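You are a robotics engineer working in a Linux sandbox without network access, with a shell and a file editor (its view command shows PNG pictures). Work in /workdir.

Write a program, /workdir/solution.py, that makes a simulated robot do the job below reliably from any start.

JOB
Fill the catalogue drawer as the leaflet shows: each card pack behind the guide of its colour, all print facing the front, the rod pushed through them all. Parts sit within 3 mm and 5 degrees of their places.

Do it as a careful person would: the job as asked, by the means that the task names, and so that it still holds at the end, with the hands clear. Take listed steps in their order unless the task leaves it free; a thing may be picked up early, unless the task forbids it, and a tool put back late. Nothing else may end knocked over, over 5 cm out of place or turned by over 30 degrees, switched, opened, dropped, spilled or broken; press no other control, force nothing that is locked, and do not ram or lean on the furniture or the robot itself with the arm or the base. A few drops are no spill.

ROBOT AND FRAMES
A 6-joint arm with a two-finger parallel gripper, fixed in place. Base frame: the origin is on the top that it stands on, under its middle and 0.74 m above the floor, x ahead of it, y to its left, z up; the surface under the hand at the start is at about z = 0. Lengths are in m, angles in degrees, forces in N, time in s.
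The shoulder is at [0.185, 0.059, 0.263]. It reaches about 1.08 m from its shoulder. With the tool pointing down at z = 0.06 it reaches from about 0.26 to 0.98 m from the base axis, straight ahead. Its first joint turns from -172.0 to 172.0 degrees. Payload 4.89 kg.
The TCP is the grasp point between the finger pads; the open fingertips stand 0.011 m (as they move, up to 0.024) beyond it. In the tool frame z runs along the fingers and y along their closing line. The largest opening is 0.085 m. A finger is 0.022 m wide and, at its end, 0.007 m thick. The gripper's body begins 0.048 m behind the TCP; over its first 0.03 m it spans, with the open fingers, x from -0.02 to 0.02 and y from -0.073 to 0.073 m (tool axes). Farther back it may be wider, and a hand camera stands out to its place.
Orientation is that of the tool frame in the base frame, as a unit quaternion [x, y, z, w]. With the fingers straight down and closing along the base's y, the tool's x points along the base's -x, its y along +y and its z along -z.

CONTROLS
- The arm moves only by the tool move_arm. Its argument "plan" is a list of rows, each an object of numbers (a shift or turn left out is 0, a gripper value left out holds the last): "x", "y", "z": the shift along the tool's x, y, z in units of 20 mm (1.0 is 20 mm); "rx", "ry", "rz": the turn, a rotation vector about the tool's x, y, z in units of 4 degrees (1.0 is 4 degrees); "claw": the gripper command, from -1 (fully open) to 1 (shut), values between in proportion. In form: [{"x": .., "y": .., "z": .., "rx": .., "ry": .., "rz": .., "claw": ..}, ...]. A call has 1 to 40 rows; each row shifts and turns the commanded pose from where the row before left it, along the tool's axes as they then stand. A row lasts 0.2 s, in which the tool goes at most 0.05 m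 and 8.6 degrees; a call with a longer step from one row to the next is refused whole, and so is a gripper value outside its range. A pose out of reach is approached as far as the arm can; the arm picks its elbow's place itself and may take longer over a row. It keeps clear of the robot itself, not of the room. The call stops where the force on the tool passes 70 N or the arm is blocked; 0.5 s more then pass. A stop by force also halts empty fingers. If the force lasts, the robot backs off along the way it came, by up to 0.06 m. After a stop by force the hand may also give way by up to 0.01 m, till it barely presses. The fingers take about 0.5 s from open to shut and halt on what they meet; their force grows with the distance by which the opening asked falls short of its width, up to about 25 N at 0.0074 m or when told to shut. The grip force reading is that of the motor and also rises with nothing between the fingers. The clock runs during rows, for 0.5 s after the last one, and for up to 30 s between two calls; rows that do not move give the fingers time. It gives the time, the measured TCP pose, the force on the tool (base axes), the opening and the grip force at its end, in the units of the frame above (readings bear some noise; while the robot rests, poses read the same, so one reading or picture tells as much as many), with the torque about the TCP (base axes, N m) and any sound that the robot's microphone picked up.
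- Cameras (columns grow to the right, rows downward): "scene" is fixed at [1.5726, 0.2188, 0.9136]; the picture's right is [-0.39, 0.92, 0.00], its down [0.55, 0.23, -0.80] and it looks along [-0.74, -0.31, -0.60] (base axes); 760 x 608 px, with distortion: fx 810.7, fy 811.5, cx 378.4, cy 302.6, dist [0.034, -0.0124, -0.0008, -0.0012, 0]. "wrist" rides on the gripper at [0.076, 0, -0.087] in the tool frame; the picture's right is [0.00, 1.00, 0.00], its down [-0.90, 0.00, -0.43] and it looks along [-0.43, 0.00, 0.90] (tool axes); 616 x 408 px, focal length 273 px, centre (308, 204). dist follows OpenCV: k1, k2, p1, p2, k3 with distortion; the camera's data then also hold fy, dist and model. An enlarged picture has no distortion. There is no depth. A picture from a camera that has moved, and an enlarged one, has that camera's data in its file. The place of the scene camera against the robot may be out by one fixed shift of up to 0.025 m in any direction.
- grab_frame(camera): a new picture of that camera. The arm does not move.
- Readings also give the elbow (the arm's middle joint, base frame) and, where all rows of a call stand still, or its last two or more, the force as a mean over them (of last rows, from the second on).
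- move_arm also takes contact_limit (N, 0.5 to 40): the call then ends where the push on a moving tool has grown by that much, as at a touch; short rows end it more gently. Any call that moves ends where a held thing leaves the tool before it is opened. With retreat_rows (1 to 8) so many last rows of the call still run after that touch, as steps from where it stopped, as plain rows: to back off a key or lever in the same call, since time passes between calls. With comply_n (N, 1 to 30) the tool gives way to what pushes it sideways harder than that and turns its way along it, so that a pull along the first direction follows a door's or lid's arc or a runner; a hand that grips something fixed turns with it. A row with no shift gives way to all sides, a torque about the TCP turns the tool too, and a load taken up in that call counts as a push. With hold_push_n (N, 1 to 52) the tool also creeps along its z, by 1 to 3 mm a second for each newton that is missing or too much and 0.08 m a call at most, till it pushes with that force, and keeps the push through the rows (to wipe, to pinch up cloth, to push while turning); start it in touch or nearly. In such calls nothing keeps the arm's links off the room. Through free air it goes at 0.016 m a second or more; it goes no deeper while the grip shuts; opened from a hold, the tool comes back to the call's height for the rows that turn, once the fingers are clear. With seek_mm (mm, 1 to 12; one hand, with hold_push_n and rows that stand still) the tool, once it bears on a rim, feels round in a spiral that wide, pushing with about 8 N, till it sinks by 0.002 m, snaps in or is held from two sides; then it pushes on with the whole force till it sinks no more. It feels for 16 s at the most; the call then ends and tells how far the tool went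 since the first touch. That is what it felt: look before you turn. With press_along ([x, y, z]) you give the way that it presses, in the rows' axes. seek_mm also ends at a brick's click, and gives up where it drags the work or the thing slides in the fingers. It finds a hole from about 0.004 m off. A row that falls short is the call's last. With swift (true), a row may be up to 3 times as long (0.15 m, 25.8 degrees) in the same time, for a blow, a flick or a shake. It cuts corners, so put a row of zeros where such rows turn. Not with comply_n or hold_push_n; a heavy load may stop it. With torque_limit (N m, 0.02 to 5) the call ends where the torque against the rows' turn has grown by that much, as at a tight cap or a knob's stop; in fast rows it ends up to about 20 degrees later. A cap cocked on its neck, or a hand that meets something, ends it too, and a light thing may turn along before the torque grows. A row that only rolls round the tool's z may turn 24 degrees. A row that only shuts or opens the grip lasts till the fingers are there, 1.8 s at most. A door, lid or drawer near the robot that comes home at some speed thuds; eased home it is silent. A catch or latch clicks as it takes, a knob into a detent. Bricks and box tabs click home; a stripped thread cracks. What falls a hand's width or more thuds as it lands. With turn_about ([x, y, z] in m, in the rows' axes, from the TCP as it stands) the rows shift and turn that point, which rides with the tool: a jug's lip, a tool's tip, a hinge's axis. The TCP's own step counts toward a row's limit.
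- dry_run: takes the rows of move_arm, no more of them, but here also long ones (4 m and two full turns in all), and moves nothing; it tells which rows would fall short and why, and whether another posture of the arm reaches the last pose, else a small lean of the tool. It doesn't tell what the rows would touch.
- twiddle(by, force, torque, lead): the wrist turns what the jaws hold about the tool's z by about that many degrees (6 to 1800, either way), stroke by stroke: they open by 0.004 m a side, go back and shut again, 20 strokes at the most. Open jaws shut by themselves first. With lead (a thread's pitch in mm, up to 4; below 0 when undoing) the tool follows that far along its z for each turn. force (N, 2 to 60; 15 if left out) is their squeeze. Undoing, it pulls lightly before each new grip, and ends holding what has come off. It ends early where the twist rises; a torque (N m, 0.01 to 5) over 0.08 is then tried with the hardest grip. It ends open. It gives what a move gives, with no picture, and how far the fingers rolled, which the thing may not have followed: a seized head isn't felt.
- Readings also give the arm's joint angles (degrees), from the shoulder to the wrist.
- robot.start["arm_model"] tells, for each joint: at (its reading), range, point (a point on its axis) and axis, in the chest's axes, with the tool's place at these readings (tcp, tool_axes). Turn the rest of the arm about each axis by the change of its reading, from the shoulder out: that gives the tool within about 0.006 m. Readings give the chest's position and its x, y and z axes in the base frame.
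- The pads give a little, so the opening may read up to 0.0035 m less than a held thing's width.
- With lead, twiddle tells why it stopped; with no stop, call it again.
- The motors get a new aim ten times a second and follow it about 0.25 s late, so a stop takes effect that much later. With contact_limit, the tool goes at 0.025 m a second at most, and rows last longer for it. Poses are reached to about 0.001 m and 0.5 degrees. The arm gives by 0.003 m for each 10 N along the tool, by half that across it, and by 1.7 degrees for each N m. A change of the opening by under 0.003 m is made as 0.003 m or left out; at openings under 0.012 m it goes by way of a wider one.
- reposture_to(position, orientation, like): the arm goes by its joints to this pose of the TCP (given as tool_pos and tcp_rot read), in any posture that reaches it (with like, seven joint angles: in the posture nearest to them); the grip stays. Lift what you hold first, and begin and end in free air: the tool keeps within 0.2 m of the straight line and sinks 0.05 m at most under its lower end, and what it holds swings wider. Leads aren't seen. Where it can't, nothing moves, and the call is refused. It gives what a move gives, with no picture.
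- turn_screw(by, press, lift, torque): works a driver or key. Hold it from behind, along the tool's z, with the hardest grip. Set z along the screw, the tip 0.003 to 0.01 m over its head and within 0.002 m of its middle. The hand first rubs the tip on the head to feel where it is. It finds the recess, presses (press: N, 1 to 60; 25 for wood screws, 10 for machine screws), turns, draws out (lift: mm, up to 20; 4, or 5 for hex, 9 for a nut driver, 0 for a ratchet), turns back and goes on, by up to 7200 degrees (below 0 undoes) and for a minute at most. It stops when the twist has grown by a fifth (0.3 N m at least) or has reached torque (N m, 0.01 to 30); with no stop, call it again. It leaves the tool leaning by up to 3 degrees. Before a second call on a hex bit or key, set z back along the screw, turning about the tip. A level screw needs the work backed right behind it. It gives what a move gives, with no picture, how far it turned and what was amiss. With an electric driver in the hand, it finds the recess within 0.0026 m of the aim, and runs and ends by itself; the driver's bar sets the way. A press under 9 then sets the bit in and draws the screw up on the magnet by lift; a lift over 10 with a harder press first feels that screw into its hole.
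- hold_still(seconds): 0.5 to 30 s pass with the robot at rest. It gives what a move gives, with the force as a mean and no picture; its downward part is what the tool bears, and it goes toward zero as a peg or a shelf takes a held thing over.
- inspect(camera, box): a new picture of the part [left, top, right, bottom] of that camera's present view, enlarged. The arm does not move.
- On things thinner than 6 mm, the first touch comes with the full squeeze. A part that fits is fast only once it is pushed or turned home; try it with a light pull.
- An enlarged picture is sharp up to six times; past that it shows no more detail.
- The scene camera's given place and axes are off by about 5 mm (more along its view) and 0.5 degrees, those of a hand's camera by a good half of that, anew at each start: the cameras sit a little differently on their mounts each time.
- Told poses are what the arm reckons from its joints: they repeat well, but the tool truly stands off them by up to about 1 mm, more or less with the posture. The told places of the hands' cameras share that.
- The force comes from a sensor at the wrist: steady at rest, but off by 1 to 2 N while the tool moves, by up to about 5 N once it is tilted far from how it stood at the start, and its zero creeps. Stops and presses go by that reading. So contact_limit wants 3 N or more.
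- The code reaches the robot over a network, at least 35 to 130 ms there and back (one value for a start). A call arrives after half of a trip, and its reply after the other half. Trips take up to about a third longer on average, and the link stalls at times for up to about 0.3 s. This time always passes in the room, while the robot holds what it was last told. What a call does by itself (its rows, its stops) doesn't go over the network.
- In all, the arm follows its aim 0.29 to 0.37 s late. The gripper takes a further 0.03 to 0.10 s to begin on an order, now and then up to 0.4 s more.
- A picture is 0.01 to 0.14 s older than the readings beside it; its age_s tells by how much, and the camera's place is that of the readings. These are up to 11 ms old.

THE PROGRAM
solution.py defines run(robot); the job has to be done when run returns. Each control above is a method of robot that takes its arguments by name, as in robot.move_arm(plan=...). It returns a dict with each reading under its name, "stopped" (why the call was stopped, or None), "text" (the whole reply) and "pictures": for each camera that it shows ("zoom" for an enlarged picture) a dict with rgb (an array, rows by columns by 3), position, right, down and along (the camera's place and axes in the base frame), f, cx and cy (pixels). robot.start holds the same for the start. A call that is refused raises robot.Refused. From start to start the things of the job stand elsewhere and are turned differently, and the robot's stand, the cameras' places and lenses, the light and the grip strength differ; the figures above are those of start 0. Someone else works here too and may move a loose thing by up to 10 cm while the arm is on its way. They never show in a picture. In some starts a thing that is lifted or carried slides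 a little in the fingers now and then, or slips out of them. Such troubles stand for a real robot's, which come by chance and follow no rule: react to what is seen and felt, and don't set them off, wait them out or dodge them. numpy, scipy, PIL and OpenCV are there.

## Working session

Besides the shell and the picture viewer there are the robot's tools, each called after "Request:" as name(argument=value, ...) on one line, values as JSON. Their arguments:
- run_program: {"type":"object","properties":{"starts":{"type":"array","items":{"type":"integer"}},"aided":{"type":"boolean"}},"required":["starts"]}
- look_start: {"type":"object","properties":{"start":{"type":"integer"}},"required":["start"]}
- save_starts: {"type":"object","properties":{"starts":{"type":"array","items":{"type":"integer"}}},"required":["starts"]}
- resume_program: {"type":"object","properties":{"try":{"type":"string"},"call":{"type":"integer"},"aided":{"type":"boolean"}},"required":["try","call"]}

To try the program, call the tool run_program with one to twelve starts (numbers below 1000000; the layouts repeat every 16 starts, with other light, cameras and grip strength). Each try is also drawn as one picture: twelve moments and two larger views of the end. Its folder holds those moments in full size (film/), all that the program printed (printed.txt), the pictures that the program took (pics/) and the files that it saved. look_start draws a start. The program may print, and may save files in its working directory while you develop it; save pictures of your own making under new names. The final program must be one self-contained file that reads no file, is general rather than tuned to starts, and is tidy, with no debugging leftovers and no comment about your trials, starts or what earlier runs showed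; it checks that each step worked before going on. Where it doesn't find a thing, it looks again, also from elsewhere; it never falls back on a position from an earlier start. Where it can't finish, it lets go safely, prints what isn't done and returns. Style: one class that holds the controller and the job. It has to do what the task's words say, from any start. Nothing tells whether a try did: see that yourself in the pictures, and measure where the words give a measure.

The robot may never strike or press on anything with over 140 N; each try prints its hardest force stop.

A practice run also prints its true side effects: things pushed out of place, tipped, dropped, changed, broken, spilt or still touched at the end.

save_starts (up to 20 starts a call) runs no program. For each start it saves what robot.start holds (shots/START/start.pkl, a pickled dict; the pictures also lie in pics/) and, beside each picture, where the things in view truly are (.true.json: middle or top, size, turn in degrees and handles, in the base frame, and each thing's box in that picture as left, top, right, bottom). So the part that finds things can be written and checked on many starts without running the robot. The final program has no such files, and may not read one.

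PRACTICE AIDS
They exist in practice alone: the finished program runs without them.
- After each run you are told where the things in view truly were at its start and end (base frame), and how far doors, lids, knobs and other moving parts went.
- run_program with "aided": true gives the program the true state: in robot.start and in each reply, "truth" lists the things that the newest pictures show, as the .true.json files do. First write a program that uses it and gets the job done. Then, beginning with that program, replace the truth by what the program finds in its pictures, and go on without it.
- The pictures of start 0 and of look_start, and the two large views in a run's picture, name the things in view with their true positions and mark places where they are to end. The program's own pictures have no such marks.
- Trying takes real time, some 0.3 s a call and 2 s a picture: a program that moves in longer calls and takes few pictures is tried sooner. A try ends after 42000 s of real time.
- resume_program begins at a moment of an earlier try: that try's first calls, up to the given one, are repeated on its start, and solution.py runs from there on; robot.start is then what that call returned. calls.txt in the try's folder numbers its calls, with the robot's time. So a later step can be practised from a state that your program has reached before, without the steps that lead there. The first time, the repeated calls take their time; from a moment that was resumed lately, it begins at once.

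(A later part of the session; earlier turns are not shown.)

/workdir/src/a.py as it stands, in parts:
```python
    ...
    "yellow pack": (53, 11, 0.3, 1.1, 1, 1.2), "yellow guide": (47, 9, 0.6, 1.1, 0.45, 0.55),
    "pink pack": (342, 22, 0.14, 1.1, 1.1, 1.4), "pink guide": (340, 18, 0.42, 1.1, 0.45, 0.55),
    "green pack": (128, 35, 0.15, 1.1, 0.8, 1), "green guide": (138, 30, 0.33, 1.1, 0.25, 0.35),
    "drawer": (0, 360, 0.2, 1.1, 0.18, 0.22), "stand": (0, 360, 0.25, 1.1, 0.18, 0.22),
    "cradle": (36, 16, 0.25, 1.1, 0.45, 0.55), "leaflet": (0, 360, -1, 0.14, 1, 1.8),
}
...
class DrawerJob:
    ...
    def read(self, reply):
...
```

```bash
cd /workdir && cat src/b.py
```

```text
    def ink(self, view, name, pose):
        """How dark the print is on the side of a pack or guide that faces -y; NaN if unseen."""
        if name in PACKS:
            across, heights = np.arange(-0.04, 0.04, 5e-4), np.arange(0.03, 0.068, 5e-4)
        else:
            across = TAB[name.split()[0]] + np.arange(-0.016, 0.016, 3e-4)
            heights = np.arange(0.081, 0.092, 3e-4)
        depth = SHAPES[name].bounds[0, 1]
        points = apply(pose, [(x, depth, z) for z in heights for x in across])
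        pixels = project(view, apply(inv(self.eye(view)), points))
        shown = in_picture(view, pixels, 1) & ~self.hidden(view, points, name, pose)
        if shown.mean() < 0.7 or unit(points[0] - self.eye(view)[:3, 3]) @ pose[:3, 1] < 0.22:
            return np.nan
        face = sample(view.rgb.max(2), pixels.reshape(len(heights), -1, 2))
        paper = cv2.morphologyEx(face, cv2.MORPH_CLOSE, np.ones((1, 13)))
        return np.percentile((1 - face / paper).ravel()[shown], 95)

    # ------------------------------------------------------------------------------- finding

    def look_at(self, points, offset, turns=range(0, 360, 15)):
        """Picture the points with the wrist camera, from about that offset to their middle."""
        eye, lens = points.mean(0) + offset, self.lenses["wrist"]
        probes = np.r_[points, (points + points.mean(0)) / 2]
        options = []
        for turn, lift in itertools.product(turns, (0, 0.06, 0.15)):
            pose = self.within_reach(frame(*eye, rz=turn) @ frame(z=lift) @ DOWN
                                     @ frame(*-self.camera_in_tool[:3, 3]))
            if reachable(pose) and self.clearance(pose[None])[0] > 0.02:
                camera = pose @ self.camera_in_tool
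                shown = in_picture(lens, project(lens, apply(inv(camera), probes)), 10)
                shown &= ~behind(apply(inv(pose), probes), self.camera_in_tool[:3, 3],
                                 hand_boxes(self.opening))
                options.append((4 * norm(camera[:3, 3] - eye) - shown.mean()
                                + 0.004 * len(sweep(self.aim, pose)), pose))
        if not options:
            raise RuntimeError("there is no place to look from")
        self.travel(min(options, key=lambda option: option[0])[1])
        return self.close_view("wrist", points, 0.025)

    def survey(self):
        """Wide views of the whole work area, taken from slightly other places each time."""
        self.rise(SURVEY_HEIGHT, 0.045)
        if not self.held:
            self.grip(0.085)
        views = []
        for x, y, turn in ((-0.27, -0.1, 200), (0.22, -0.1, 260), (0.22, 0.14, 100), (-0.2, 0.1, 110)):
            place = self.middle + [x, y] + self.random.uniform(-0.02, 0.02, 2)
            self.travel(self.within_reach(frame(*place, SURVEY_HEIGHT, rz=turn) @ DOWN))
            views.append(self.wide_view())
        return views + [self.close_view("scene", np.array([[*self.middle, 0.05]]), 1)]

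    def learn_grey(self, views):
        """Take the table's colour as the camera's grey."""
        table = np.c_[self.middle + self.random.uniform(-1, 1, (3000, 2)) * [0.4, 0.2], np.zeros(3000)]
        colours = []
        for view in views:
            pixels = project(view, apply(inv(self.eye(view)), table))
            colours.extend(sample(view.rgb, pixels[in_picture(view, pixels, 0)][None])[0])
        colours = np.array(colours)
        lit = colours[colours.sum(1) > 0.6 * np.median(colours.sum(1))]
        self.grey[views[0].camera] = np.median(lit, axis=0)

    def spot(self, views, names):
        """Place things roughly by their colours in wide views; forget those that don't show."""
        for name in names:
            others = [(self.poses[key], SHAPES[key].bounds[None] * [1, 1, 4])
                      for key in ("drawer", "stand") if key in self.poses and key != name]
            if self.leaflet is not None and name != "leaflet":
                others.append((self.leaflet @ PAGE, LEAFLET_BOXES))
            pose, score = self.search(views, name, PATCHES[name.split()[-1]], self.middle,
                                      (0.6, 0.45), others)
            if name == "leaflet":
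                self.leaflet = pose if score > 0.3 else self.leaflet
            elif score > 0.4:
                self.poses[name] = pose
            else:
                self.poses.pop(name, None)

    def calibrate(self, views, guesses, spread, play):
        """Find how a camera sits on its mount, by the drawer's edges."""
        camera, results = views[0].camera, []
        for guess in 2 * guesses:
            self.mounts[camera] = np.eye(4)
            fit = self.measure(views, "drawer", guess, spread, [play] * 3 + [0.4] * 3)
            results.append((*fit, self.mounts[camera]))
        self.poses["drawer"], match, self.mounts[camera] = max(results, key=lambda fit: fit[1])
        if match < GOOD_MATCH:
            raise RuntimeError(f"the {camera} camera doesn't show the drawer clearly")

    def get_bearings(self):
        """Find the things on the table and calibrate both cameras."""
        overview = self.survey()
        self.learn_grey(overview[:-1])
        self.learn_grey(overview[-1:])
        self.spot(overview[:-1], ["drawer"])
        if "drawer" not in self.poses:
            raise RuntimeError("the drawer isn't to be seen")
        guess = self.poses["drawer"]
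        views = [self.look_at(self.outline("drawer"), (x, y, 0.26), range(turn - 20, turn + 21, 10))
                 for x, y, turn in ((0.09, 0.09, 90), (-0.11, 0.09, 175), (-0.11, -0.08, 185),
                                    (0.06, -0.09, 255))]
        self.calibrate(views, [guess, guess @ frame(x=-0.008, rz=180)], ON_TABLE, 0.003)
        view = self.close_view("scene", self.outline("drawer"), 0.05)
        self.calibrate([view], [self.poses["drawer"]], np.zeros(6), 0.016)
        self.drawer_home = self.poses["drawer"]
        self.spot(overview, ["leaflet", "stand", "cradle", *PACKS])

    def look_from_sides(self, pose, bounds, height):
        """Views of a box from above both of its long sides, the nearer one first."""
        aside = 0.45 * height * pose[:3, 1] * np.sign(pose[:3, 1] @ (self.aim - pose)[:3, 3])
        return [self.look_at(apply(pose, corners(bounds)), offset + [0, 0, height])
                for offset in (aside, -aside)]

    def facing(self, views, name, pose):
        """The pose or its half turn, whichever has the print toward -y."""
        front, back = (np.fmax.reduce([self.ink(view, name, side) for view in views])
                       for side in (pose, pose @ ABOUT))
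        if np.isnan(front) and np.isnan(back):
            raise RuntimeError(f"neither face of the {name} is to be seen")
        return pose if np.nan_to_num(front, nan=FAINT) > np.nan_to_num(back, nan=FAINT) else pose @ ABOUT

    def refit(self, views, name, spread, *guesses):
        """Measure a thing from each guess, and keep the best pose if it is a good fit."""
        nearby, match = self.measure(views, name, guesses[0], spread, hunts=0)
        fits = [(nearby, 1.04 * match)] + [self.measure(views, name, guess, spread) for guess in guesses]
        if max(match for _, match in fits) < 0.75:
            fits += [self.measure(views, name, guess, 2 * spread) for guess in guesses]
        pose, match = max(fits, key=lambda fit: fit[1])
        if match > GOOD_MATCH:
            self.poses[name] = pose
            if name == "drawer":
                self.poses.update({part: pose @ SEATS[part] for part in self.seated})
        return match > GOOD_MATCH

    def find(self, name):
        """A thing's pose; if it is lost, the whole table is searched again first."""
        if name not in self.poses:
            views = self.survey()
            self.poses = {key: pose for key, pose in self.poses.items() if key == self.held}
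            waiting = [pack for pack in PACKS if pack not in (*self.seated, self.held)]
            self.spot(views, ["leaflet", "drawer", "stand", "cradle", *waiting])
            if "drawer" in self.poses:
                self.locate_drawer()
        if name not in self.poses:
            raise RuntimeError(f"the {name} isn't to be seen")
        return self.poses[name]

    def locate_drawer(self):
        guess = level(self.find("drawer"))
        if guess[:3, 0] @ self.drawer_home[:3, 0] < 0:
            guess = self.poses["drawer"] = guess @ frame(x=-0.008) @ ABOUT
        self.poses.update({part: guess @ SEATS[part] for part in self.seated})
        views = self.look_from_sides(guess, SHAPES["drawer"].bounds, 0.26)
        if not self.refit(views, "drawer", 1.5 * ON_TABLE, guess):
            self.lose("drawer")
        return views

    def locate_pack(self, name):
        views = self.look_from_sides(self.find(name), SHAPES[name].bounds, 0.23)
        if not self.refit(views, name, ON_TABLE, level(self.poses[name])):
            self.lose(name)
        self.poses[name] = self.facing(views, name, self.poses[name])

    def sort_guides(self, views):
        """Tell by colour which slot of the stand each waiting guide is in; give those found."""
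        names = [name for name in GUIDES if name not in self.seated]
        slots = level(self.poses["stand"]) @ np.array(SLOTS)
        band = [(x, 0, z) for x in np.linspace(-0.06, 0.06, 13) for z in (0.06, 0.066, 0.072)]
        scores = np.array([self.coloured(views, self.colour_maps(views, name),
                                         apply_all(slots, band)).mean(1) for name in names])
        for row, slot in zip(*linear_sum_assignment(-scores)):
            self.poses[names[row]] = slots[slot]
            if scores[row, slot] < 0.1:
                del self.poses[names[row]]
        return [name for name in names if name in self.poses]

    def locate_guides(self):
        filled = SHAPES["stand"].bounds + [[0, 0, 0], [0, 0, 0.08]]
        views = self.look_from_sides(self.find("stand"), filled, 0.28)
        self.sort_guides(views)
        if not self.refit(views, "stand", 1.5 * ON_TABLE, level(self.poses["stand"])):
            self.lose("stand")
        names = self.sort_guides(views)
        for name in names:
            self.refit(views, name, IN_SLOT, self.poses[name], self.poses[name] @ ABOUT)
        for name in names:
            if TAB[name.split()[0]] == 0:
                self.poses[name] = self.facing(views, name, self.poses[name])

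    def locate_rod(self):
        self.poses.pop("rod", None)
        cradle = level(self.find("cradle"))
        views = self.look_from_sides(cradle, boxes_mm((-150, 150, -20, 20, 0, 30))[0], 0.22)
        if not self.refit(views, "cradle", ON_TABLE, cradle):
            self.lose("cradle")
        guesses = [level(self.poses["cradle"]) @ turn @ ROD_IN_CRADLE for turn in (np.eye(4), ABOUT)]
        if not self.refit(views, "rod", IN_SLOT, *guesses):
            self.lose("rod")
```

```bash
cd /workdir && cat src/c.py
```

```text
    # ------------------------------------------------------------------------------ handling

    def release_height(self, name, grasp):
        """How far over its seat a part is when the fingertips come down to the guide behind it."""
        if name not in PACKS[1:]:
            return 0.0
        tips = apply(grasp, [(-0.011, 0, FINGERTIP), (0.011, 0, FINGERTIP)])
        return BOARD_HEIGHT + 0.0018 - tips[:, 2].min()

    def fits_drawer(self, name, grasp):
        """Whether a part that is held like this can be set into its seat."""
        seat = self.poses["drawer"] @ SEATS[name] @ grasp
        poses = np.array([raised(seat, self.release_height(name, grasp) + z) for z in (0, 0.01, 0.11)])
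        opening = THICKNESS[name] + 0.004
        return reachable(*poses) and self.clearance(poses, [name], opening, bare=True).min() > 0.0008

    def can_take(self, name, grasp, opening):
        poses = np.array([raised(self.poses[name] @ grasp, z) for z in (0, 0.01, 0.02)])
        return reachable(*poses) and self.clearance(poses, [name], opening).min() > 0.002

    def choose_grasp(self, name):
        if name in PACKS:
            places = [(20 * abs(x), x, PACK_HEIGHT - 0.012) for x in np.linspace(-0.05, 0.05, 41)]
        else:
            places = [(cost, TAB[name.split()[0]], TAB_HEIGHT - depth)
                      for cost, depth in enumerate((0.016, 0.013, 0.01))]
        opening = THICKNESS[name] + 0.01
        options = [(cost + abs(tilt) / 15, pinch(x, z, tilt, turn))
                   for cost, x, z in places for tilt in range(-35, 36, 5) for turn in (0, 180)]
        for _, grasp in sorted(options, key=lambda option: option[0]):
            if self.can_take(name, grasp, opening) and self.fits_drawer(name, grasp):
                return grasp
        raise RuntimeError(f"there is no way to grip the {name}")

    def pick(self, name, grasp, spread):
        """Look once more from just above the thing, then close the fingers on it."""
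        self.grip(THICKNESS[name] + 0.01)
        self.travel(self.within_reach(raised(self.poses[name] @ grasp, 0.04)))
        if not self.refit([self.close_view("wrist", self.outline(name))], name, spread,
                          self.poses[name]):
            self.lose(name)
        goal = self.poses[name] @ grasp
        if not self.feel([(raised(goal, 0.02), 0.01), (goal, 0.005)]):
            self.lose(name, "is in the fingers' way")
        self.grip(0)
        if not max(THICKNESS[name] - 0.004, 0.0015) < self.opening < THICKNESS[name] + 0.002:
            self.grip(self.opening + 0.01)
            self.lose(name, "isn't between the fingers")
        self.held, self.in_hand = name, inv(grasp)

    def lift(self, height):
        start = self.aim[2, 3]
        if not (self.rise(start + min(height, 0.025), 0.008) and self.rise(start + height)):
            raise RuntimeError("the hand is held back")

    def release(self):
        self.held = None
        self.grip(self.opening + 0.004)
        self.lift(0.2 - self.aim[2, 3])

    # --------------------------------------------------------------------- packs and guides

    def over_seat(self, height, forward=0.0, aside=0.0, turn=0.0):
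        """The tool pose that puts the held part that far above, ahead of and beside its seat."""
        seat = self.poses["drawer"] @ SEATS[self.held]
        return seat @ frame(aside, -forward, height, rz=turn) @ inv(self.in_hand)

    def off_seat(self, name):
        return between(self.poses["drawer"] @ SEATS[name], self.poses[name])

    def foot_ends(self):
        """Where both ends of the held part's lower edge are, from the middle of its seat."""
        return apply(frame(*self.off_seat(self.held)), [(-0.065, 0, 0), (0.065, 0, 0)])

    def check_drawer(self, views):
        if not self.refit(views, "drawer", ON_TABLE / 2, level(self.poses["drawer"])):
            self.lose("drawer")

    def check_hold(self, drawer_too=True):
        """Measure how the held thing sits in the fingers, and where the drawer is."""
        part, drawer = self.outline(self.held), self.outline("drawer")
        views = [self.close_view("scene", np.r_[part, drawer]), self.close_view("wrist", part)]
        if drawer_too:
            self.check_drawer([views[0], self.close_view("wrist", drawer)])
        if not self.refit(views, self.held, IN_FINGERS, self.poses[self.held]):
            raise RuntimeError(f"the {self.held} doesn't sit in the fingers as it should")
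        self.in_hand = inv(self.tool) @ self.poses[self.held]

    def lower_pack(self):
        """Pass in front of the last guide's tab, then go down between the drawer's walls."""
        rim, end = RIM - FLOOR, self.release_height(self.held, inv(self.in_hand))
        self.feel([(self.over_seat(0.104, 0.003), 0.008), (self.over_seat(0.07, 0.003), 0.005),
                   (self.over_seat(rim + 0.004), 0.005), (self.over_seat(rim - 0.003), 0.002),
                   (self.over_seat(end + 0.001), 0.004)])
        if self.foot_ends()[:, 2].max() > end + 0.004:
            raise RuntimeError(f"the {self.held} met something on its way down")

    def enter_grooves(self, aside):
        """Ease the guide past the rim with a wiggle that dies away; tell whether it is in."""
        rim, beats = RIM - FLOOR, np.arange(39)
        heights = np.interp(beats, [0, 30, 38], [rim + 0.0015, rim - 0.002, rim - 0.005])
        swings = np.sin(np.outer(beats, [1.1, 0.5, 0.75])) * np.minimum((38 - beats) / 8, 1)[:, None]
        wiggle = swings * [0.0023, 0.001, 0.7] + [0, aside, 0]
        self.feel([(self.over_seat(rim + 0.003), 0.002)])
        self.follow([self.over_seat(z, *rest) for z, rest in zip(heights, wiggle)], contact_limit=9)
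        self.check_hold(drawer_too=False)
        return self.foot_ends()[:, 2].max() < rim - 0.001

    def lower_guide(self):
        above = RIM - FLOOR + 0.006
        if not self.feel([(self.over_seat(0.09, 0.001), 0.008), (self.over_seat(above), 0.005)]):
            raise RuntimeError(f"the {self.held} met something on its way down")
        # The end that is farther from the fingers jams when it rubs, so keep off its side.
        aside = 0.012 * inv(self.in_hand)[0, 3]
        for _ in range(5):
            self.check_hold()
            if self.enter_grooves(aside):
                for more in np.sign(aside) * np.array([0, 0.0008, -0.0008]):
                    self.feel([(self.over_seat(z, 0, aside + more), pace) for z, pace in (
                        (self.foot_ends()[:, 2].mean(), 0.001), (0.006, 0.003), (0.0005, 0.002))], 7)
                    if self.foot_ends()[:, 2].max() < 0.005:
                        return
            self.move(raised(self.aim, above - self.foot_ends()[:, 2].min()), 0.005)
        raise RuntimeError(f"the {self.held} doesn't go into its grooves")

    def sits_right(self, views, name):
        if not self.refit(views, name, IN_SEAT, self.poses["drawer"] @ SEATS[name]):
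            return False
        seat, middle = self.poses["drawer"] @ SEATS[name], frame(*SHAPES[name].bounds.mean(0))
        off = between(seat @ middle, self.poses[name] @ middle)
        return norm(off[:3]) < 0.003 and norm(off[3:]) < 5

    def file_part(self, name):
        self.find("drawer")
        if self.held != name:
            if name in PACKS:
                self.locate_pack(name)
            elif name not in self.poses:
                self.locate_guides()
            self.find(name)
            self.pick(name, self.choose_grasp(name), ON_TABLE / 2 if name in PACKS else IN_SLOT)
            self.lift(CARRY_HEIGHT + FLOOR)
        self.travel(self.over_seat(CARRY_HEIGHT))
        self.check_hold()
        if name in PACKS:
            self.lower_pack()
        else:
            self.lower_guide()
        self.release()
        if not self.sits_right([self.close_view(camera, self.outline("drawer"))
                                for camera in ("wrist", "scene")], name):
            self.lose(name, "doesn't sit in its place")
        self.seated.append(name)
```

```bash
cd /workdir && cat src/d.py; cat dev/debug.py; cat dev/mk.sh dev/lg.sh
```

```text
    # ------------------------------------------------------------------------------ the rod

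    def rod_at(self, depth):
        """The rod's pose when its tip is that far behind the drawer's front face."""
        return self.poses["drawer"] @ frame(x=FRONT_FACE - depth - ROD_TIP, z=HOLE_HEIGHT)

    def rod_depth(self):
        return FRONT_FACE - apply(inv(self.poses["drawer"]) @ self.poses["rod"], (ROD_TIP, 0, 0))[0]

    def stroke_end(self, grasp, depth):
        """How deep the hand can bring the rod from that depth on, without a new hold."""
        depths = np.r_[np.arange(depth, ROD_HOME, 0.003), ROD_HOME]
        poses = np.array([self.rod_at(each) @ grasp for each in depths])
        free = self.clearance(poses, ["rod"], 0.012, bare=True) > 0.005
        free &= apply(inv(self.poses["drawer"]), poses[:, :3, 3])[:, 0] > FRONT_FACE + 0.027
        return depths[max(np.cumprod(free).sum() - 1, 0)] if reachable(poses[0]) else depth

    def longest_stroke(self, holds, depth, enough):
        """Of holds given as (x, z, tilt, turn), the one that gets the rod farthest, and how far."""
        ends = [self.stroke_end(pinch(*hold), depth) for hold in holds]
        best = np.argmax(np.minimum(ends, enough) - [0.0003 * abs(hold[2]) for hold in holds])
        return pinch(*holds[best]), ends[best]

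    def rod_grasp(self):
        """A grasp that takes the rod from where it lies well into the drawer, or None."""
        holds = itertools.product(np.arange(-0.03, 0.045, 0.008), [-0.006], range(0, -31, -5), (180, 0))
        holds = [hold for hold in holds if self.can_take("rod", pinch(*hold), 0.015)]
        grasp, end = self.longest_stroke(holds, -0.01, 0.11) if holds else (None, 0)
        return grasp if end > 0.04 else None

    def turn_for_rod(self):
        """The least turn of the drawer that leaves the rod room in front of it."""
        drawer, options = self.poses["drawer"], []
        lane = [(FRONT_FACE + x, 0, HOLE_HEIGHT) for x in np.arange(0.02, 0.26, 0.01)]
        sides = SHAPES["drawer"].starts[::4, :3]
        for turn in range(-26, 27, 2):
            pose = drawer @ PIVOT @ frame(rz=turn) @ inv(PIVOT)
            strayed = between(self.drawer_home, pose)
            ahead, beside = (self.room(apply(pose, points), ["drawer", *SEATS]).min()
                             for points in (lane, sides))
            if turn == 0:
                options.append((min(ahead, 0.029) + 0.003, turn, pose))
            elif abs(strayed[5]) < 26.5 and norm(strayed[:2]) < 0.04 and beside > 0.004:
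                options.append((min(ahead, 0.029) - 0.00015 * abs(turn), turn, pose))
        try:
            for _, turn, self.poses["drawer"] in sorted(options, key=lambda option: -option[0]):
                if self.rod_grasp() is not None:
                    return turn
            raise RuntimeError("there is no room for the rod in front of the drawer")
        finally:
            self.poses["drawer"] = drawer

    def turn_drawer(self, turn):
        """Swing the drawer's front aside by pushing on the end of its front board."""
        side = -np.sign(turn)
        touch = frame(FRONT_FACE - 0.008, side * 0.088, FRONT_TOP - 0.018 + FINGERTIP, rz=-90) @ DOWN
        ready = self.poses["drawer"] @ frame(y=side * 0.007) @ touch
        self.grip(0)
        self.travel(raised(ready, 0.05))
        arc = [self.poses["drawer"] @ PIVOT @ frame(rz=angle) @ inv(PIVOT) @ touch
               for angle in np.linspace(0, turn, 5)]
        if self.feel([(ready, 0.008)]):
            self.feel([(pose, 0.004) for pose in arc], 25)
            self.poses["drawer"] = level(self.aim @ inv(touch))
            self.move(self.poses["drawer"] @ frame(y=side * 0.007) @ touch)
        self.lift(0.09)

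    def clear_way(self):
        for _ in range(4):
            self.locate_drawer()
            turn = self.turn_for_rod()
            if turn == 0:
                return
            self.turn_drawer(turn)
        raise RuntimeError("there is no room for the rod in front of the drawer")

    def take_rod(self):
        self.locate_rod()
        self.clear_way()
        self.pick("rod", self.rod_grasp(), IN_SLOT)
        heights = np.arange(0.012, 0.05, 0.002)
        self.lift(heights[self.clearance(np.array([raised(self.aim, z) for z in heights])).argmax()])

    def show_rod(self):
        """Hold the rod over the drawer, across the scene camera's view, and measure it there."""
        place = self.find("drawer")[:2, 3]
        across = heading(self.lenses["scene"].told)
        options = [frame(*place, 0.14, rz=across + turn) @ inv(self.in_hand) for turn in (0, 180)]
        self.travel(min(options, key=lambda pose: (not reachable(pose), len(sweep(self.aim, pose)))))
        self.check_hold()

    def start_rod(self):
        """Bring the rod's tip through the drawer's front, and on as far as one grip allows."""
        if self.held != "rod":
            self.take_rod()
        self.show_rod()
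        grasp = inv(self.in_hand)
        self.travel(self.rod_at(-0.01) @ grasp)
        self.check_drawer([self.close_view("scene", self.outline("drawer"))])
        for y, z in 0.002 * np.array([(0, 0), (0, 1), (0, -1), (1, 0), (-1, 0)]):
            before, inside = (self.rod_at(depth) @ frame(0, y, z) @ grasp for depth in (-0.005, 0.012))
            if self.feel([(before, 0.003), (inside, 0.0015)], 6):
                return self.stroke()
            self.move(before, 0.005)
        raise RuntimeError("the rod misses its hole")

    def stroke(self):
        grasp, depth = inv(self.in_hand), self.rod_depth()
        end = self.stroke_end(grasp, depth)
        self.feel([(self.rod_at(depth) @ grasp, 0.003), (self.rod_at(end) @ grasp, 0.003)], 8)
        if self.rod_depth() < min(end - 0.005, 0.06):
            self.move(self.aim @ self.in_hand @ frame(x=self.rod_depth() + 0.015) @ grasp, 0.005)
            raise RuntimeError("the rod met something")
        self.release()

    def push_knob(self):
        """Push on the knob with shut fingers, as far as the hand gets in one posture."""
        start = self.rod_depth() - 0.008
        touch, end = self.longest_stroke([(ROD_END + 0.011 - 0.00035 * tilt, -0.008, tilt, turn)
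                                          for tilt in range(0, -41, -10) for turn in (180, 0)], start, 1)
        if end < start + 0.008:
            raise RuntimeError("there is no room for the hand behind the knob")
        self.grip(0)
        self.travel(self.within_reach(raised(self.rod_at(start) @ touch, 0.025)))
        if not self.feel([(self.rod_at(start) @ touch, 0.008)]):
            raise RuntimeError("the fingers don't get behind the knob")
        legs = [(end - 0.007, 0.004), (end + 0.006 * (end == ROD_HOME), 0.001)]
        free = self.feel([(self.rod_at(depth) @ touch, pace) for depth, pace in legs], 10)
        self.poses["rod"] = self.tool @ inv(touch)
        self.move(self.rod_at(self.rod_depth() - 0.008) @ touch)
        self.lift(0.1)
        self.check_drawer([self.close_view("scene", self.outline("drawer"))])
        if free and end == ROD_HOME:
            self.lose("rod")
        if self.rod_depth() < end - 0.0025:
            raise RuntimeError("the rod doesn't go all the way in")

    def push_rod_home(self):
        while self.rod_depth() < ROD_HOME - 0.0025:
            self.push_knob()

    # ------------------------------------------------------------------------------ the job

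    def persist(self, step, *arguments):
        """Do a step; after a setback, draw back and go at it again."""
        for tries_left in range(2, -1, -1):
            try:
                return step(*arguments)
            except RuntimeError as trouble:
                if not tries_left:
                    raise
                print(f"Trying again: {trouble}.")
                self.rise(0.23)

    def check_all(self):
        views = self.locate_drawer() + [self.close_view("scene", self.outline("drawer"))]
        drawer = self.poses["drawer"]
        knob = apply(drawer, corners(boxes_mm((105, 150, -30, 30, 0, 40))[0]))
        front = [self.look_at(knob, 0.07 * drawer[:3, 0] + [0, 0, 0.23])]
        self.seated = [name for name in SEATS if self.sits_right(views + front, name)]

    def run(self):
        try:
            self.persist(self.get_bearings)
            for name in PARTS:
                self.persist(self.file_part, name)
            self.persist(self.start_rod)
            self.persist(self.push_rod_home)
            self.persist(self.check_all)
        except (RuntimeError, self.robot.Refused) as trouble:
            print(f"Stopping: {trouble}.")
        missing = [name for name in (*PARTS, "rod") if name not in self.seated]
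        print(f"Not in place: {', '.join(missing)}." if missing else "The drawer is filled.")


def run(robot):
    DrawerJob(robot).run()


# ======================= development only =======================
import time as _time, pickle as _pickle, traceback as _tb
np.set_printoptions(suppress=True, linewidth=220, precision=2)
_LOG = open('log.txt', 'w')
def P(*a): print(*a, file=_LOG, flush=True)
_NAMES = {"catalogue drawer": "drawer", "brass drawer rod": "rod", "rod cradle": "cradle", "slotted stand": "stand", "leaflet": "leaflet"}
for _c in ORDER: _NAMES[_c + " card pack"] = _c + " pack"; _NAMES[_c + " guide board"] = _c + " guide"
def MM(v): return np.round(np.asarray(v) * [1e3, 1e3, 1e3, 1, 1, 1], 2)
class Spy:
    def __init__(s, r): s.r = r; s.start = r.start; s.Refused = r.Refused; s.T = {}; s.n = 0; s.clock = 0; s.take(r.start)
    def take(s, d):
        for t in d.get('truth', None) or []:
            if t['name'] in _NAMES: s.T[_NAMES[t['name']]] = t
        s.clock = d.get('clock', s.clock)
    def __getattr__(s, k):
        def f(**kw):
            s.n += 1
            d = getattr(s.r, k)(**kw); s.take(d); s.last = d
            if k == 'move_arm':
                extra = {a: b for a, b in d.items() if 'sound' in a or 'heard' in a}
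                P(f"  #{s.n} t={s.clock:.0f} move {len(kw['plan'])} {({a: b for a, b in kw.items() if a != 'plan'} or '')} p={np.round(np.array(d['tool_pos'])*1e3,1)} w={d['gripper_width']*1e3:.1f} F={d['wrist_force']} M={d['moment']}", d['stopped'] or '', extra or '', ' '.join(l for l in d['text'].splitlines() if 'short' in l or 'reach' in l or 'hear' in l or 'thud' in l)[:250])
            return d
        return f
class Dev(DrawerJob):
    def __init__(s, robot):
        s.states = []
        spy = Spy(robot)
        if len(robot.start.get('pictures', {})) < 2:
            spy.start = dict(robot.start, pictures={c: robot.grab_frame(camera=c)['pictures'][c] for c in ('scene', 'wrist')})
            if 'tool_pos' not in spy.start: spy.start = dict(robot.hold_still(seconds=0.5), pictures=spy.start['pictures'])
        super().__init__(spy)
        if 'RESUME' in globals():
            import base64
            for k, v in _pickle.loads(base64.b64decode(RESUME)).items():
                if k == 'T': spy.T = v
                elif k not in ('n', 'camera', 'tool', 'opening'): setattr(s, k, v)
    def err(s, name, pose):
        t = s.robot.T.get(name)
        if t is None: return ''
        c = apply(pose, SHAPES[name].bounds.mean(0) * [0, 0, 1]) if name != 'leaflet' else apply(pose, [0, .021, .133])
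        return f"ERR {np.round((c - t['centre']) * 1e3, 1)} yaw {(heading(pose) - t['yaw'] + 180) % 360 - 180:.1f} tilt {t.get('tilt')}"
    def state(s):
        return dict(mounts=dict(s.mounts), poses=dict(s.poses), leaflet=s.leaflet, grey=dict(s.grey), seated=list(s.seated), held=s.held, in_hand=s.in_hand, tool=s.tool, opening=s.opening, middle=s.middle, aim=s.aim, drawer_home=s.drawer_home)
    def as_view(s, camera, picture):
        v = super().as_view(camera, picture); v.n = s.robot.n
        if hasattr(s, 'drawer_home'):
            s.states.append(dict(s.state(), n=v.n, camera=camera, T=dict(s.robot.T)))
            _pickle.dump(s.states, open('states.pkl', 'wb'))
        return v
    def measure(s, views, name, guess, *a, **k):
        t = _time.process_time(); pose, match = super().measure(views, name, guess, *a, **k)
        P(f"measure{'0' if k.get('hunts') == 0 else ''} {name} pics {[v.n for v in views]} match {match:.2f} moved {MM(between(guess, pose))} {s.err(name, pose)} cpu {_time.process_time() - t:.1f}")
        return pose, match
    def search(s, views, name, *a, **k):
        t = _time.process_time(); pose, score = super().search(views, name, *a, **k)
        P(f"search {name} score {score:.2f} at {pose[:3, 3] * 1e3} {s.err(name, pose)} cpu {_time.process_time() - t:.1f}")
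        return pose, score
    def calibrate(s, views, *a):
        t = _time.process_time(); m = super().calibrate(views, *a)
        P(f"calibrate {views[0].camera} pics {[v.n for v in views]} mount {MM(between(np.eye(4), s.mounts[views[0].camera]))} {s.err('drawer', s.poses['drawer'])} cpu {_time.process_time() - t:.1f}")
        return m
    def facing(s, views, name, pose):
        inks = [[round(float(s.ink(v, name, p)), 2) for v in views] for p in (pose, pose @ ABOUT)]
        P('ink', name, inks)
        pose = super().facing(views, name, pose); P('facing', name, s.err(name, pose)); return pose
    def check_hold(s, *a, **k):
        r = super().check_hold(*a, **k)
        P('HOLD', s.held, 'tool in part', MM(between(DOWN if s.in_hand[0, 0] > 0 else ABOUT @ DOWN, inv(s.in_hand))), 'vs seat', MM(between(s.poses['drawer'] @ SEATS[s.held], s.poses[s.held])))
        return r
    def feel(s, *a, **k):
        r = super().feel(*a, **k)
        if s.held: P('    feel', r, 'vs seat', MM(between(s.poses['drawer'] @ SEATS[s.held], s.poses[s.held])))
        return r
    def sits_right(s, views, name):
        r = super().sits_right(views, name)
        m = frame(*SHAPES[name].bounds.mean(0))
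        P('SITS', name, r, MM(between(s.poses['drawer'] @ SEATS[name] @ m, s.poses[name] @ m)) if name in s.poses else '')
        return r
    def choose_grasp(s, name):
        g = super().choose_grasp(name)
        if g is not None: P('GRASP', name, apply(g, (0, 0, FINGERTIP)) * 1e3, 'tilt', np.degrees(np.arcsin(g[0, 2])).round(), 'dir', np.sign(g[0, 0]))
        return g
def _trace(k):
    def f(s, *a, **kw):
        P(f"> {k} {[x for x in a if isinstance(x, (str, float, int))]} (after call {s.robot.n})")
        try: r = getattr(DrawerJob, k)(s, *a, **kw)
        except Exception as e: P(f"! {k}: {e!r}"); raise
        if isinstance(r, (bool, np.bool_, float)): P(f"< {k} {r}")
        return r
    setattr(Dev, k, f)
for _k in "survey get_bearings locate locate_pack locate_guides locate_rod pick file_part lower_pack lower_guide release let_go in_place clear_way thread_rod nudge set_aside stand_up turn_drawer enter_grooves start_rod take_rod show_rod check_all stroke push_rod_home locate_drawer".split():
    if hasattr(DrawerJob, _k): _trace(_k)
def run(robot):
    job = Dev(robot)
    try: experiment(job)
    except Exception: P(_tb.format_exc()); print(_tb.format_exc()[-100:])
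    T = job.robot.T
    if 'drawer' in T:
        D = frame(*T['drawer']['centre'][:2], rz=T['drawer']['yaw']); offs = {}
        if 'drawer' in job.poses and abs(between(D, job.poses['drawer'])[5]) < 1: D = frame(*D[:2, 3], rz=heading(job.poses['drawer']))
        for n in SEATS:
            if n in T: offs[n] = MM(between(D @ SEATS[n] @ frame(*SHAPES[n].bounds.mean(0) * [0, 0, 1]), frame(*T[n]['centre'], rz=T[n]['yaw'])))[[0, 1, 2, 5]]
        for n in offs: P('TRUE', n, offs[n])
        w = max(offs, key=lambda n: norm(offs[n][:3])); P('WORST', w, offs[w], 'yaw', max(abs(o[3]) for o in offs.values()))
def experiment(job): job.run()
#!/bin/sh
# mk.sh [experiment file]: dev build of solution.py
cd /workdir; cat src/[a-z].py > src/main.py; cat src/main.py dev/debug.py $1 > solution.py; python3 -m py_compile solution.py
#!/bin/sh
# lg.sh RUN 'from regex' 'to regex' : compact log
sed -n "/$2/,/${3:-ZZZZ}/p" /workdir/runs/$1/log.txt | grep -v '^measure0' | sed 's/ cpu.*//; s/{.contact_limit.: /{/; s/  */ /g; s/\[ /[/g; s/the force on the tool changed.*//; s/ M=\[[^]]*\]//; s/measure //; s/ pics / /' | cut -c1-150
```

```bash
cd /workdir && sed -n 335,410p src/a.py; cat dev/off.py dev/res.py; cat /tmp/t4.py /tmp/t3.py /tmp/t7.py /tmp/t.py; ls runs
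```

```text
    for scan, share in zip(scans, importance(scans, free)):
        best = scan.pieces, (scan.clarity / (1 + (2 * scan.places / scan.steps[0]) ** 2)).argmax(1)
        offsets, clarity = scan.places[best], scan.clarity[best]
        noise = np.hypot(0.4, 0.00015 * scan.scale)
        match += share @ (clarity * np.exp(-0.5 * (offsets / (noise + 0.0005 * scan.scale)) ** 2))
        weights = clarity / (1 + (offsets / noise / 2) ** 2) ** 2 * min(1, 40 / len(offsets))
        slopes = scan.slopes * free / noise
        normal = normal + slopes.T @ (weights[:, None] * slopes)
        pull = pull + slopes.T @ (weights * offsets / noise)
    return np.linalg.solve(normal, pull), match


def balanced(rgb, grey):
    """The picture in units of the grey, with overexposed white kept white."""
    glare = np.clip((rgb - 215) / 38, 0, 1) ** 2
    return rgb / grey + glare * (max(255 / grey.min(), 2) - 255 / grey)


def colour_map(view, grey, name):
    """How well each pixel has a thing's colour (0 to 1); NaN on the robot's dark parts."""
    hue, saturation, value = cv2.split(cv2.cvtColor(balanced(view.rgb, grey), cv2.COLOR_RGB2HSV))
    middle, tolerance, least, most, dark, bright = COLOURS[name]
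    margin = np.minimum.reduce([(tolerance - abs((hue - middle + 180) % 360 - 180)) / 6,
                                (saturation - least) / 0.08, (most - saturation) / 0.08,
                                (value - dark) / (bright - dark) - 0.5])
    return np.where((value < 0.55) & (saturation < 0.25), np.nan, np.clip(margin + 0.5, 0, 1))


class DrawerJob:
    """The arm's controller, what it knows of the table, and the steps of the job."""

    def __init__(self, robot):
        self.robot = robot
        self.random = np.random.default_rng(0)
        self.held = None
        self.in_hand = None
        self.read(robot.start)
        self.aim = self.tool
        self.mounts = {"wrist": np.eye(4), "scene": np.eye(4)}
        self.lenses = {name: self.as_view(name, robot.start["pictures"][name])
                       for name in self.mounts}
        self.camera_in_tool = inv(self.tool) @ self.lenses["wrist"].told
        scene = self.lenses["scene"].told
        self.middle = scene[:2, 3] + scene[:2, 2] * (0.05 - scene[2, 3]) / scene[2, 2]
        self.grey = {}
        self.poses = {}
        self.leaflet = None
        self.seated = []
        self.drawer_home = None

    # ------------------------------------------------------------------------------- motion

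    def read(self, reply):
        self.tool = np.eye(4)
        self.tool[:3, :3] = Rotation.from_quat(reply["tcp_rot"]).as_matrix()
        self.tool[:3, 3] = reply["tool_pos"]
        self.opening = reply["gripper_width"]
        self.force = np.array(reply["wrist_force"])
        if self.held:
            self.poses[self.held] = self.tool @ self.in_hand
            if self.opening < 0.4 * THICKNESS[self.held]:
                name, self.held = self.held, None
                self.lose(name, "slipped out of the fingers")

    def lose(self, name, how="isn't where it was"):
        """Forget where a thing is, so that it is searched for, and break off the step."""
        self.poses.pop(name, None)
        raise RuntimeError(f"the {name} {how}")

    def follow(self, path, **options):
        """Run through the poses; tell whether the arm got to the end without a stop."""
        for begin in range(0, len(path), 39):
            poses = np.array([self.aim, *path[begin:begin + 39]])
            rows = [between(a, b) / [0.02, 0.02, 0.02, 4, 4, 4] for a, b in zip(poses, poses[1:])]
            plan = [dict(zip(("x", "y", "z", "rx", "ry", "rz"), map(float, row))) for row in rows]
            reply = self.robot.move_arm(plan=plan + [{"x": 0.0}], **options)
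import sys,os,glob,json,pickle,numpy as np,cv2,importlib.util
os.system('cd /workdir; cat src/[a-z].py > src/main.py')
sys.path[:0]=['/workdir/src','/workdir/dev']
from main import *
import main
from PIL import Image
from truth import layout
np.set_printoptions(suppress=True,linewidth=220,precision=2)
NAMES = {"catalogue drawer": "drawer", "brass drawer rod": "rod", "rod cradle": "cradle", "slotted stand": "stand", "leaflet": "leaflet"}
for _c in ORDER: NAMES[_c + " card pack"] = _c + " pack"; NAMES[_c + " guide board"] = _c + " guide"
def MM(v): return np.round(np.asarray(v) * [1e3, 1e3, 1e3, 1, 1, 1], 2)
def tpose(name,t):
    p=frame(*t['centre'],rz=t['yaw'])
    if name=='leaflet': p=p@frame(y=-0.021)
    if name=='leaflet' or name in('drawer','stand','cradle') or ('pack' in name and t['centre'][2]<0.04): p[2,3]=0; return p
    return p@frame(z=-SHAPES[name].bounds.mean(0)[2])
def true_poses(s): return {NAMES[n]:tpose(NAMES[n],t) for n,t in layout(s).items() if n in NAMES}
def pic(f):
    c=json.load(open(f[:-4]+'.json')); c['rgb']=np.array(Image.open(f).convert('RGB')); return c
class Run:
    def __init__(s,d):
        s.d=d=glob.glob(f'/workdir/runs/{d}')[0]; s.start=int(d.split('start')[-1].split('_')[0])
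        s.states={st['n']:st for st in pickle.load(open(d+'/states.pkl','rb'))}
        s.job=j=DrawerJob.__new__(DrawerJob); j.random=np.random.default_rng(0)
        s.at(min(s.states))
        j.lenses={c:j.as_view(c,pic(sorted(glob.glob(f'{d}/pics/*_{c}.png'))[0])) for c in('wrist','scene')}
        s.true=true_poses(s.start)
    def at(s,n):
        for k,v in s.states[n].items():
            if k not in('n','camera','T'): setattr(s.job,k,v.copy() if hasattr(v,'copy') else v)
        s.T=s.states[n]['T']; return s.job
    def file(s,n):
        fs=sorted(glob.glob(f'{s.d}/pics/*.png'),key=lambda f:int(os.path.basename(f).split('_')[0]))
        return fs[len(fs)-len(s.states)+sorted(s.states).index(n)]
    def view(s,n):
        j=s.job; keep=j.tool,j.opening; st=s.states[n]; j.tool,j.opening=st['tool'],st['opening']
        p=pic(s.file(n)); v=j.as_view(st['camera'],p); v.raw=p['rgb']; v.n=n; j.tool,j.opening=keep
        if st['camera']=='wrist': j.camera_in_tool=inv(st['tool'])@v.told
        return v
    def views(s,*ns): return [s.view(n) for n in ns]
def overlay(j,v,items=()):
    im=np.ascontiguousarray(v.raw.copy())
    for name,pose in items:
        a,b=j.visible_edges(v,name,pose)
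        for p in project(v,apply(inv(j.eye(v))@pose,a)): cv2.circle(im,tuple(int(x) for x in np.round(p*16)),14,(0,255,255),-1,cv2.LINE_AA,4)
    return im
def show(ims,cols=2,out='/tmp/o.png',scale=1):
    h=max(i.shape[0] for i in ims);w=max(i.shape[1] for i in ims);rows=-(-len(ims)//cols)
    W=np.zeros((h*rows,w*cols,3),np.uint8)
    for k,i in enumerate(ims): W[k//cols*h:k//cols*h+i.shape[0],k%cols*w:k%cols*w+i.shape[1]]=i
    if scale!=1: W=cv2.resize(W,None,fx=scale,fy=scale,interpolation=cv2.INTER_AREA)
    Image.fromarray(W).save(out)
# res.py run call : append the state at that picture call to solution.py
import sys,pickle,base64
st=[s for s in pickle.load(open(f'/workdir/runs/{sys.argv[1]}/states.pkl','rb')) if s['n']==int(sys.argv[2])][0]
open('/workdir/solution.py','a').write(f"\nRESUME={base64.b64encode(pickle.dumps(st))!r}\n")
import sys,time; sys.path.insert(0,'/workdir/dev')
from off import *
for d in sys.argv[1:]:
    r=Run(d); ns=sorted(r.states)
    j=r.at(ns[min(10,len(ns)-1)]); vs=r.views(*ns[:5]); out=[]
    j.leaflet=None; j.poses={'drawer':j.poses['drawer']}
    S=j.search
    def search(views,name,*a):
        p,sc=S(views,name,*a); e=between(r.true[name],p); e[5]=(e[5]+90)%180-90 if name!='leaflet' else e[5]
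        out.append(f"{name[:4]} {sc:.2f}/{norm(e[:2])*1e3:.0f}/{e[5]:.0f}"); return p,sc
    j.search=search
    j.spot(vs,["leaflet","stand","cradle",*PACKS]); print(d,' '.join(out))
import sys,time; sys.path.insert(0,'/workdir/dev')
from off import *
r=Run('014_start25'); j=r.at(20)
for s in range(16):
    T=true_poses(s); j.leaflet=T.pop('leaflet',None); j.poses=T; t=time.time(); j.held=None; j.seated=PARTS
    seat=lambda: T.update({n:T['drawer']@SEATS[n] for n in PARTS})
    seat(); j.drawer_home=T['drawer']; gaps=[]
    def travel(goal):
        path=j.route(goal); pp=np.concatenate([sweep(a,b,.003) for a,b in zip([j.aim,*path],path)]); gaps.append((round(j.clearance(pp).min()*1e3),len(path))); j.aim=goal
    j.travel=travel; j.check_hold=lambda:0
    D=lambda g:(round(apply(g,(0,0,FINGERTIP))[0]*1e3),round(np.degrees(np.arcsin(g[0,2]))),int(np.sign(g[0,0])))
    try:
        turn=j.turn_for_rod(); T['drawer']=T['drawer']@PIVOT@frame(rz=turn)@inv(PIVOT); seat(); g=j.rod_grasp()
        j.held='rod'; j.in_hand=inv(g); j.opening=.005; j.aim=T['rod']@g
        hs=np.arange(0.012,0.05,0.002); h=hs[j.clearance(np.array([raised(j.aim,z) for z in hs])).argmax()]; j.aim=raised(j.aim,h)
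        j.show_rod(); travel(j.rod_at(-.01)@g)
        e=j.stroke_end(g,-.01); j.held=None; seq=[round(e*1e3)]; j.aim=raised(j.rod_at(e)@g,.15); j.opening=0
        while e<ROD_HOME and len(seq)<8:
            T['rod']=j.rod_at(e); e0=e-.008
            k,e=j.longest_stroke([(ROD_END + 0.011 - 0.00035 * tilt, -0.008, tilt, tu) for tilt in range(0, -41, -10) for tu in (180, 0)], e0, 1); seq+=[D(k)[1:],round(e*1e3)]
            travel(j.within_reach(raised(j.rod_at(e0)@k,.025))); j.aim=raised(j.rod_at(e)@k,.1)
        print(s,turn,D(g),seq,'lift',h.round(3),gaps,round(time.time()-t,1))
    except RuntimeError as e: print(s,e,gaps)
import sys,time; sys.path.insert(0,'/workdir/dev')
from off import *
r=Run('014_start25'); j=r.at(20); R={}
def add(k,v,pts,g):
    p=project(v,apply(inv(j.eye(v)),pts))
    if in_picture(v,p,0).all(): R.setdefault(k,[]).append(cv2.cvtColor(np.median(balanced(sample(v.rgb,p[None]),g),1)[None],cv2.COLOR_RGB2HSV)[0,0])
def shot(s):
    p=pic(f'/workdir/shots/{s}/pics/000_scene.png'); p['rgb']=pickle.load(open(f'/workdir/shots/{s}/start.pkl','rb'))['pictures']['scene']['rgb']
    K=np.array([[p['f'],0,p['cx']],[0,p.get('fy',p['f']),p['cy']],[0,0,1]]); p['rgb']=cv2.undistort(p['rgb'],K,np.array(p['dist']))
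    v=j.as_view('scene',p); v.raw=p['rgb']; v.tool=frame(z=5); j.mounts['scene']=np.eye(4); sc=v.told
    j.middle=sc[:2,3]+sc[:2,2]*(0.05-sc[2,3])/sc[2,2]; j.learn_grey([v]); T=true_poses(s); j.leaflet=T.pop('leaflet',None); j.poses=dict(T)
    try: j.calibrate([v],[T['drawer']],np.zeros(6),0.016)
    except RuntimeError as e: print(s,e)
    return v,T
if __name__=='__main__':
    D=[]
    for s in [*range(16),*range(100,140)]:
        v,T=shot(s); g=j.grey['scene']; D.append((s,j.mounts['scene']))
        for n in PACKS:
            add(n+' top',v,apply(T[n],PATCHES['pack'].inside[4:17:3]),g)
            sd=np.sign(apply(inv(T[n]),v.told[:3,3])[1]); pts=apply(T[n],[(x,sd*.0121,.07) for x in np.linspace(-.035,.035,7)])
            if abs(unit(apply(inv(T[n]),v.told[:3,3]))[1])>.25 and not j.hidden(v,pts,n,T[n]).any(): add(n+' side',v,pts,g)
        if j.leaflet is not None:
            add('leaflet',v,apply(j.leaflet@PAGE,[(x,.13,0) for x in np.linspace(.12,.19,7)]),g); add('wall',v,apply(j.leaflet@PAGE,[(x,.18,0) for x in np.linspace(-.1,.19,7)]),g)
        R.setdefault('grey',[]).append(g)
    for k in sorted(R):
        a=np.array(R[k]); 
        if 'pink' in k: a[:,0]=(a[:,0]-180)%360+180
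        print(k,len(a),*[np.percentile(a[:,i],[0,5,50,95,100]).round(2 if i else 0) for i in range(3)])
import sys,time; sys.path.insert(0,'/workdir/dev')
from off import *
r=Run('007_start0'); j=r.at(16)
for s in range(16):
    T=true_poses(s); j.leaflet=T.pop('leaflet',None); j.poses=T; out=[]; t=time.time()
    for c in ORDER:
        for n in (c+' pack',c+' guide'):
            try:
                g=j.choose_grasp(n); tip=apply(g,(0,0,FINGERTIP)); tl=np.degrees(np.arcsin(g[0,2]))
                if 'pack' in n or abs(tl)>1: out.append(f"{n[:2]}{n.split()[1][0]} {tip[0]*1e3:.0f}/{tl:.0f}")
            except RuntimeError: out.append(n.upper()+' NONE')
            j.poses[n]=j.poses['drawer']@SEATS[n]
    print(s,out,round(time.time()-t,1))
002_start9
003_start9
004_start9
005_start9
006_start6
007_start0
007_start9
008_start8
009_start8
010_start8
011_start8
012_start9
013_start9
014_start25
015_start25
016_start25
017_start25
018_start25
019_start25
020_start16
020_start17
020_start18
020_start19
020_start20
020_start21
021_start16
```

View /workdir/start0/pics/000_scene.png

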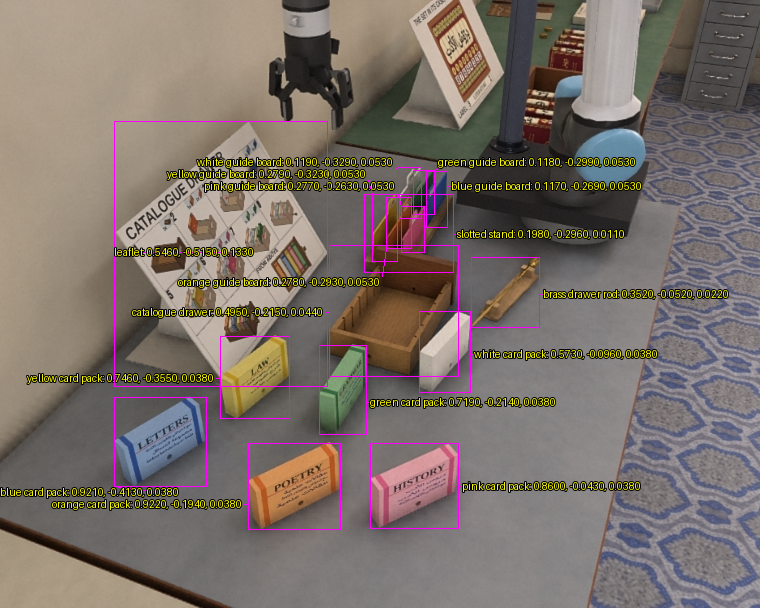

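```bash
cd /workdir && python3 - <<'E'
import re
s=open('src/a.py').read()
s=s.replace('"pink pack": (342, 22, 0.14, 1.1, 1.1, 1.4)','"pink pack": (342, 22, 0.09, 1.1, 1.2, 1.6)')
s=s.replace('"leaflet": (0, 360, -1, 0.14, 1, 1.8)','"leaflet": (0, 360, -1, 0.11, 1.25, 2)')
open('src/a.py','w').write(s)
E
time python3 /tmp/t4.py 013_start9 014_start25 020_start16 020_start17 020_start18 020_start19 020_start20 020_start21; nproc
```

```text
013_start9 leaf 0.50/14/-1 stan 0.95/11/-2 crad 0.98/4/0 oran 0.98/5/-1 whit 0.99/5/1 blue 0.97/5/2 yell 0.99/3/2 pink 0.99/4/1 gree 0.99/0/1
014_start25 leaf 0.56/12/-1 stan 0.96/8/-1 crad 0.97/5/2 oran 0.92/3/1 whit 0.99/4/1 blue 0.91/8/1 yell 0.99/3/1 pink 0.99/1/1 gree 0.99/0/-1
020_start16 leaf 0.60/9/-1 stan 0.92/6/-4 crad 0.98/5/2 oran 0.94/2/1 whit 0.79/358/5 blue 0.98/2/1 yell 0.88/3/0 pink 0.98/2/-1 gree 0.99/2/0
2Traceback (most recent call last):
  File "/tmp/t4.py", line 12, in <module>
    j.spot(vs,["leaflet","stand","cradle",*PACKS]); print(d,' '.join(out))
    ~~~~~~^^^^^^^^^^^^^^^^^^^^^^^^^^^^^^^^^^^^^^^^
  File "/workdir/src/main.py", line 724, in spot
    pose, score = self.search(views, name, PATCHES[name.split()[-1]], self.middle,
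                  ~~~~~~~~~~~^^^^^^^^^^^^^^^^^^^^^^^^^^^^^^^^^^^^^^^^^^^^^^^^^^^^^
                              (0.6, 0.45), others)
                              ^^^^^^^^^^^^^^^^^^^^
  File "/tmp/t4.py", line 9, in search
    p,sc=S(views,name,*a); e=between(r.true[name],p); e[5]=(e[5]+90)%180-90 if name!='leaflet' else e[5]
                                     ~~~~~~^^^^^^
KeyError: 'leaflet'

real	0m9.765s
user	0m9.811s
sys	0m0.176s
```

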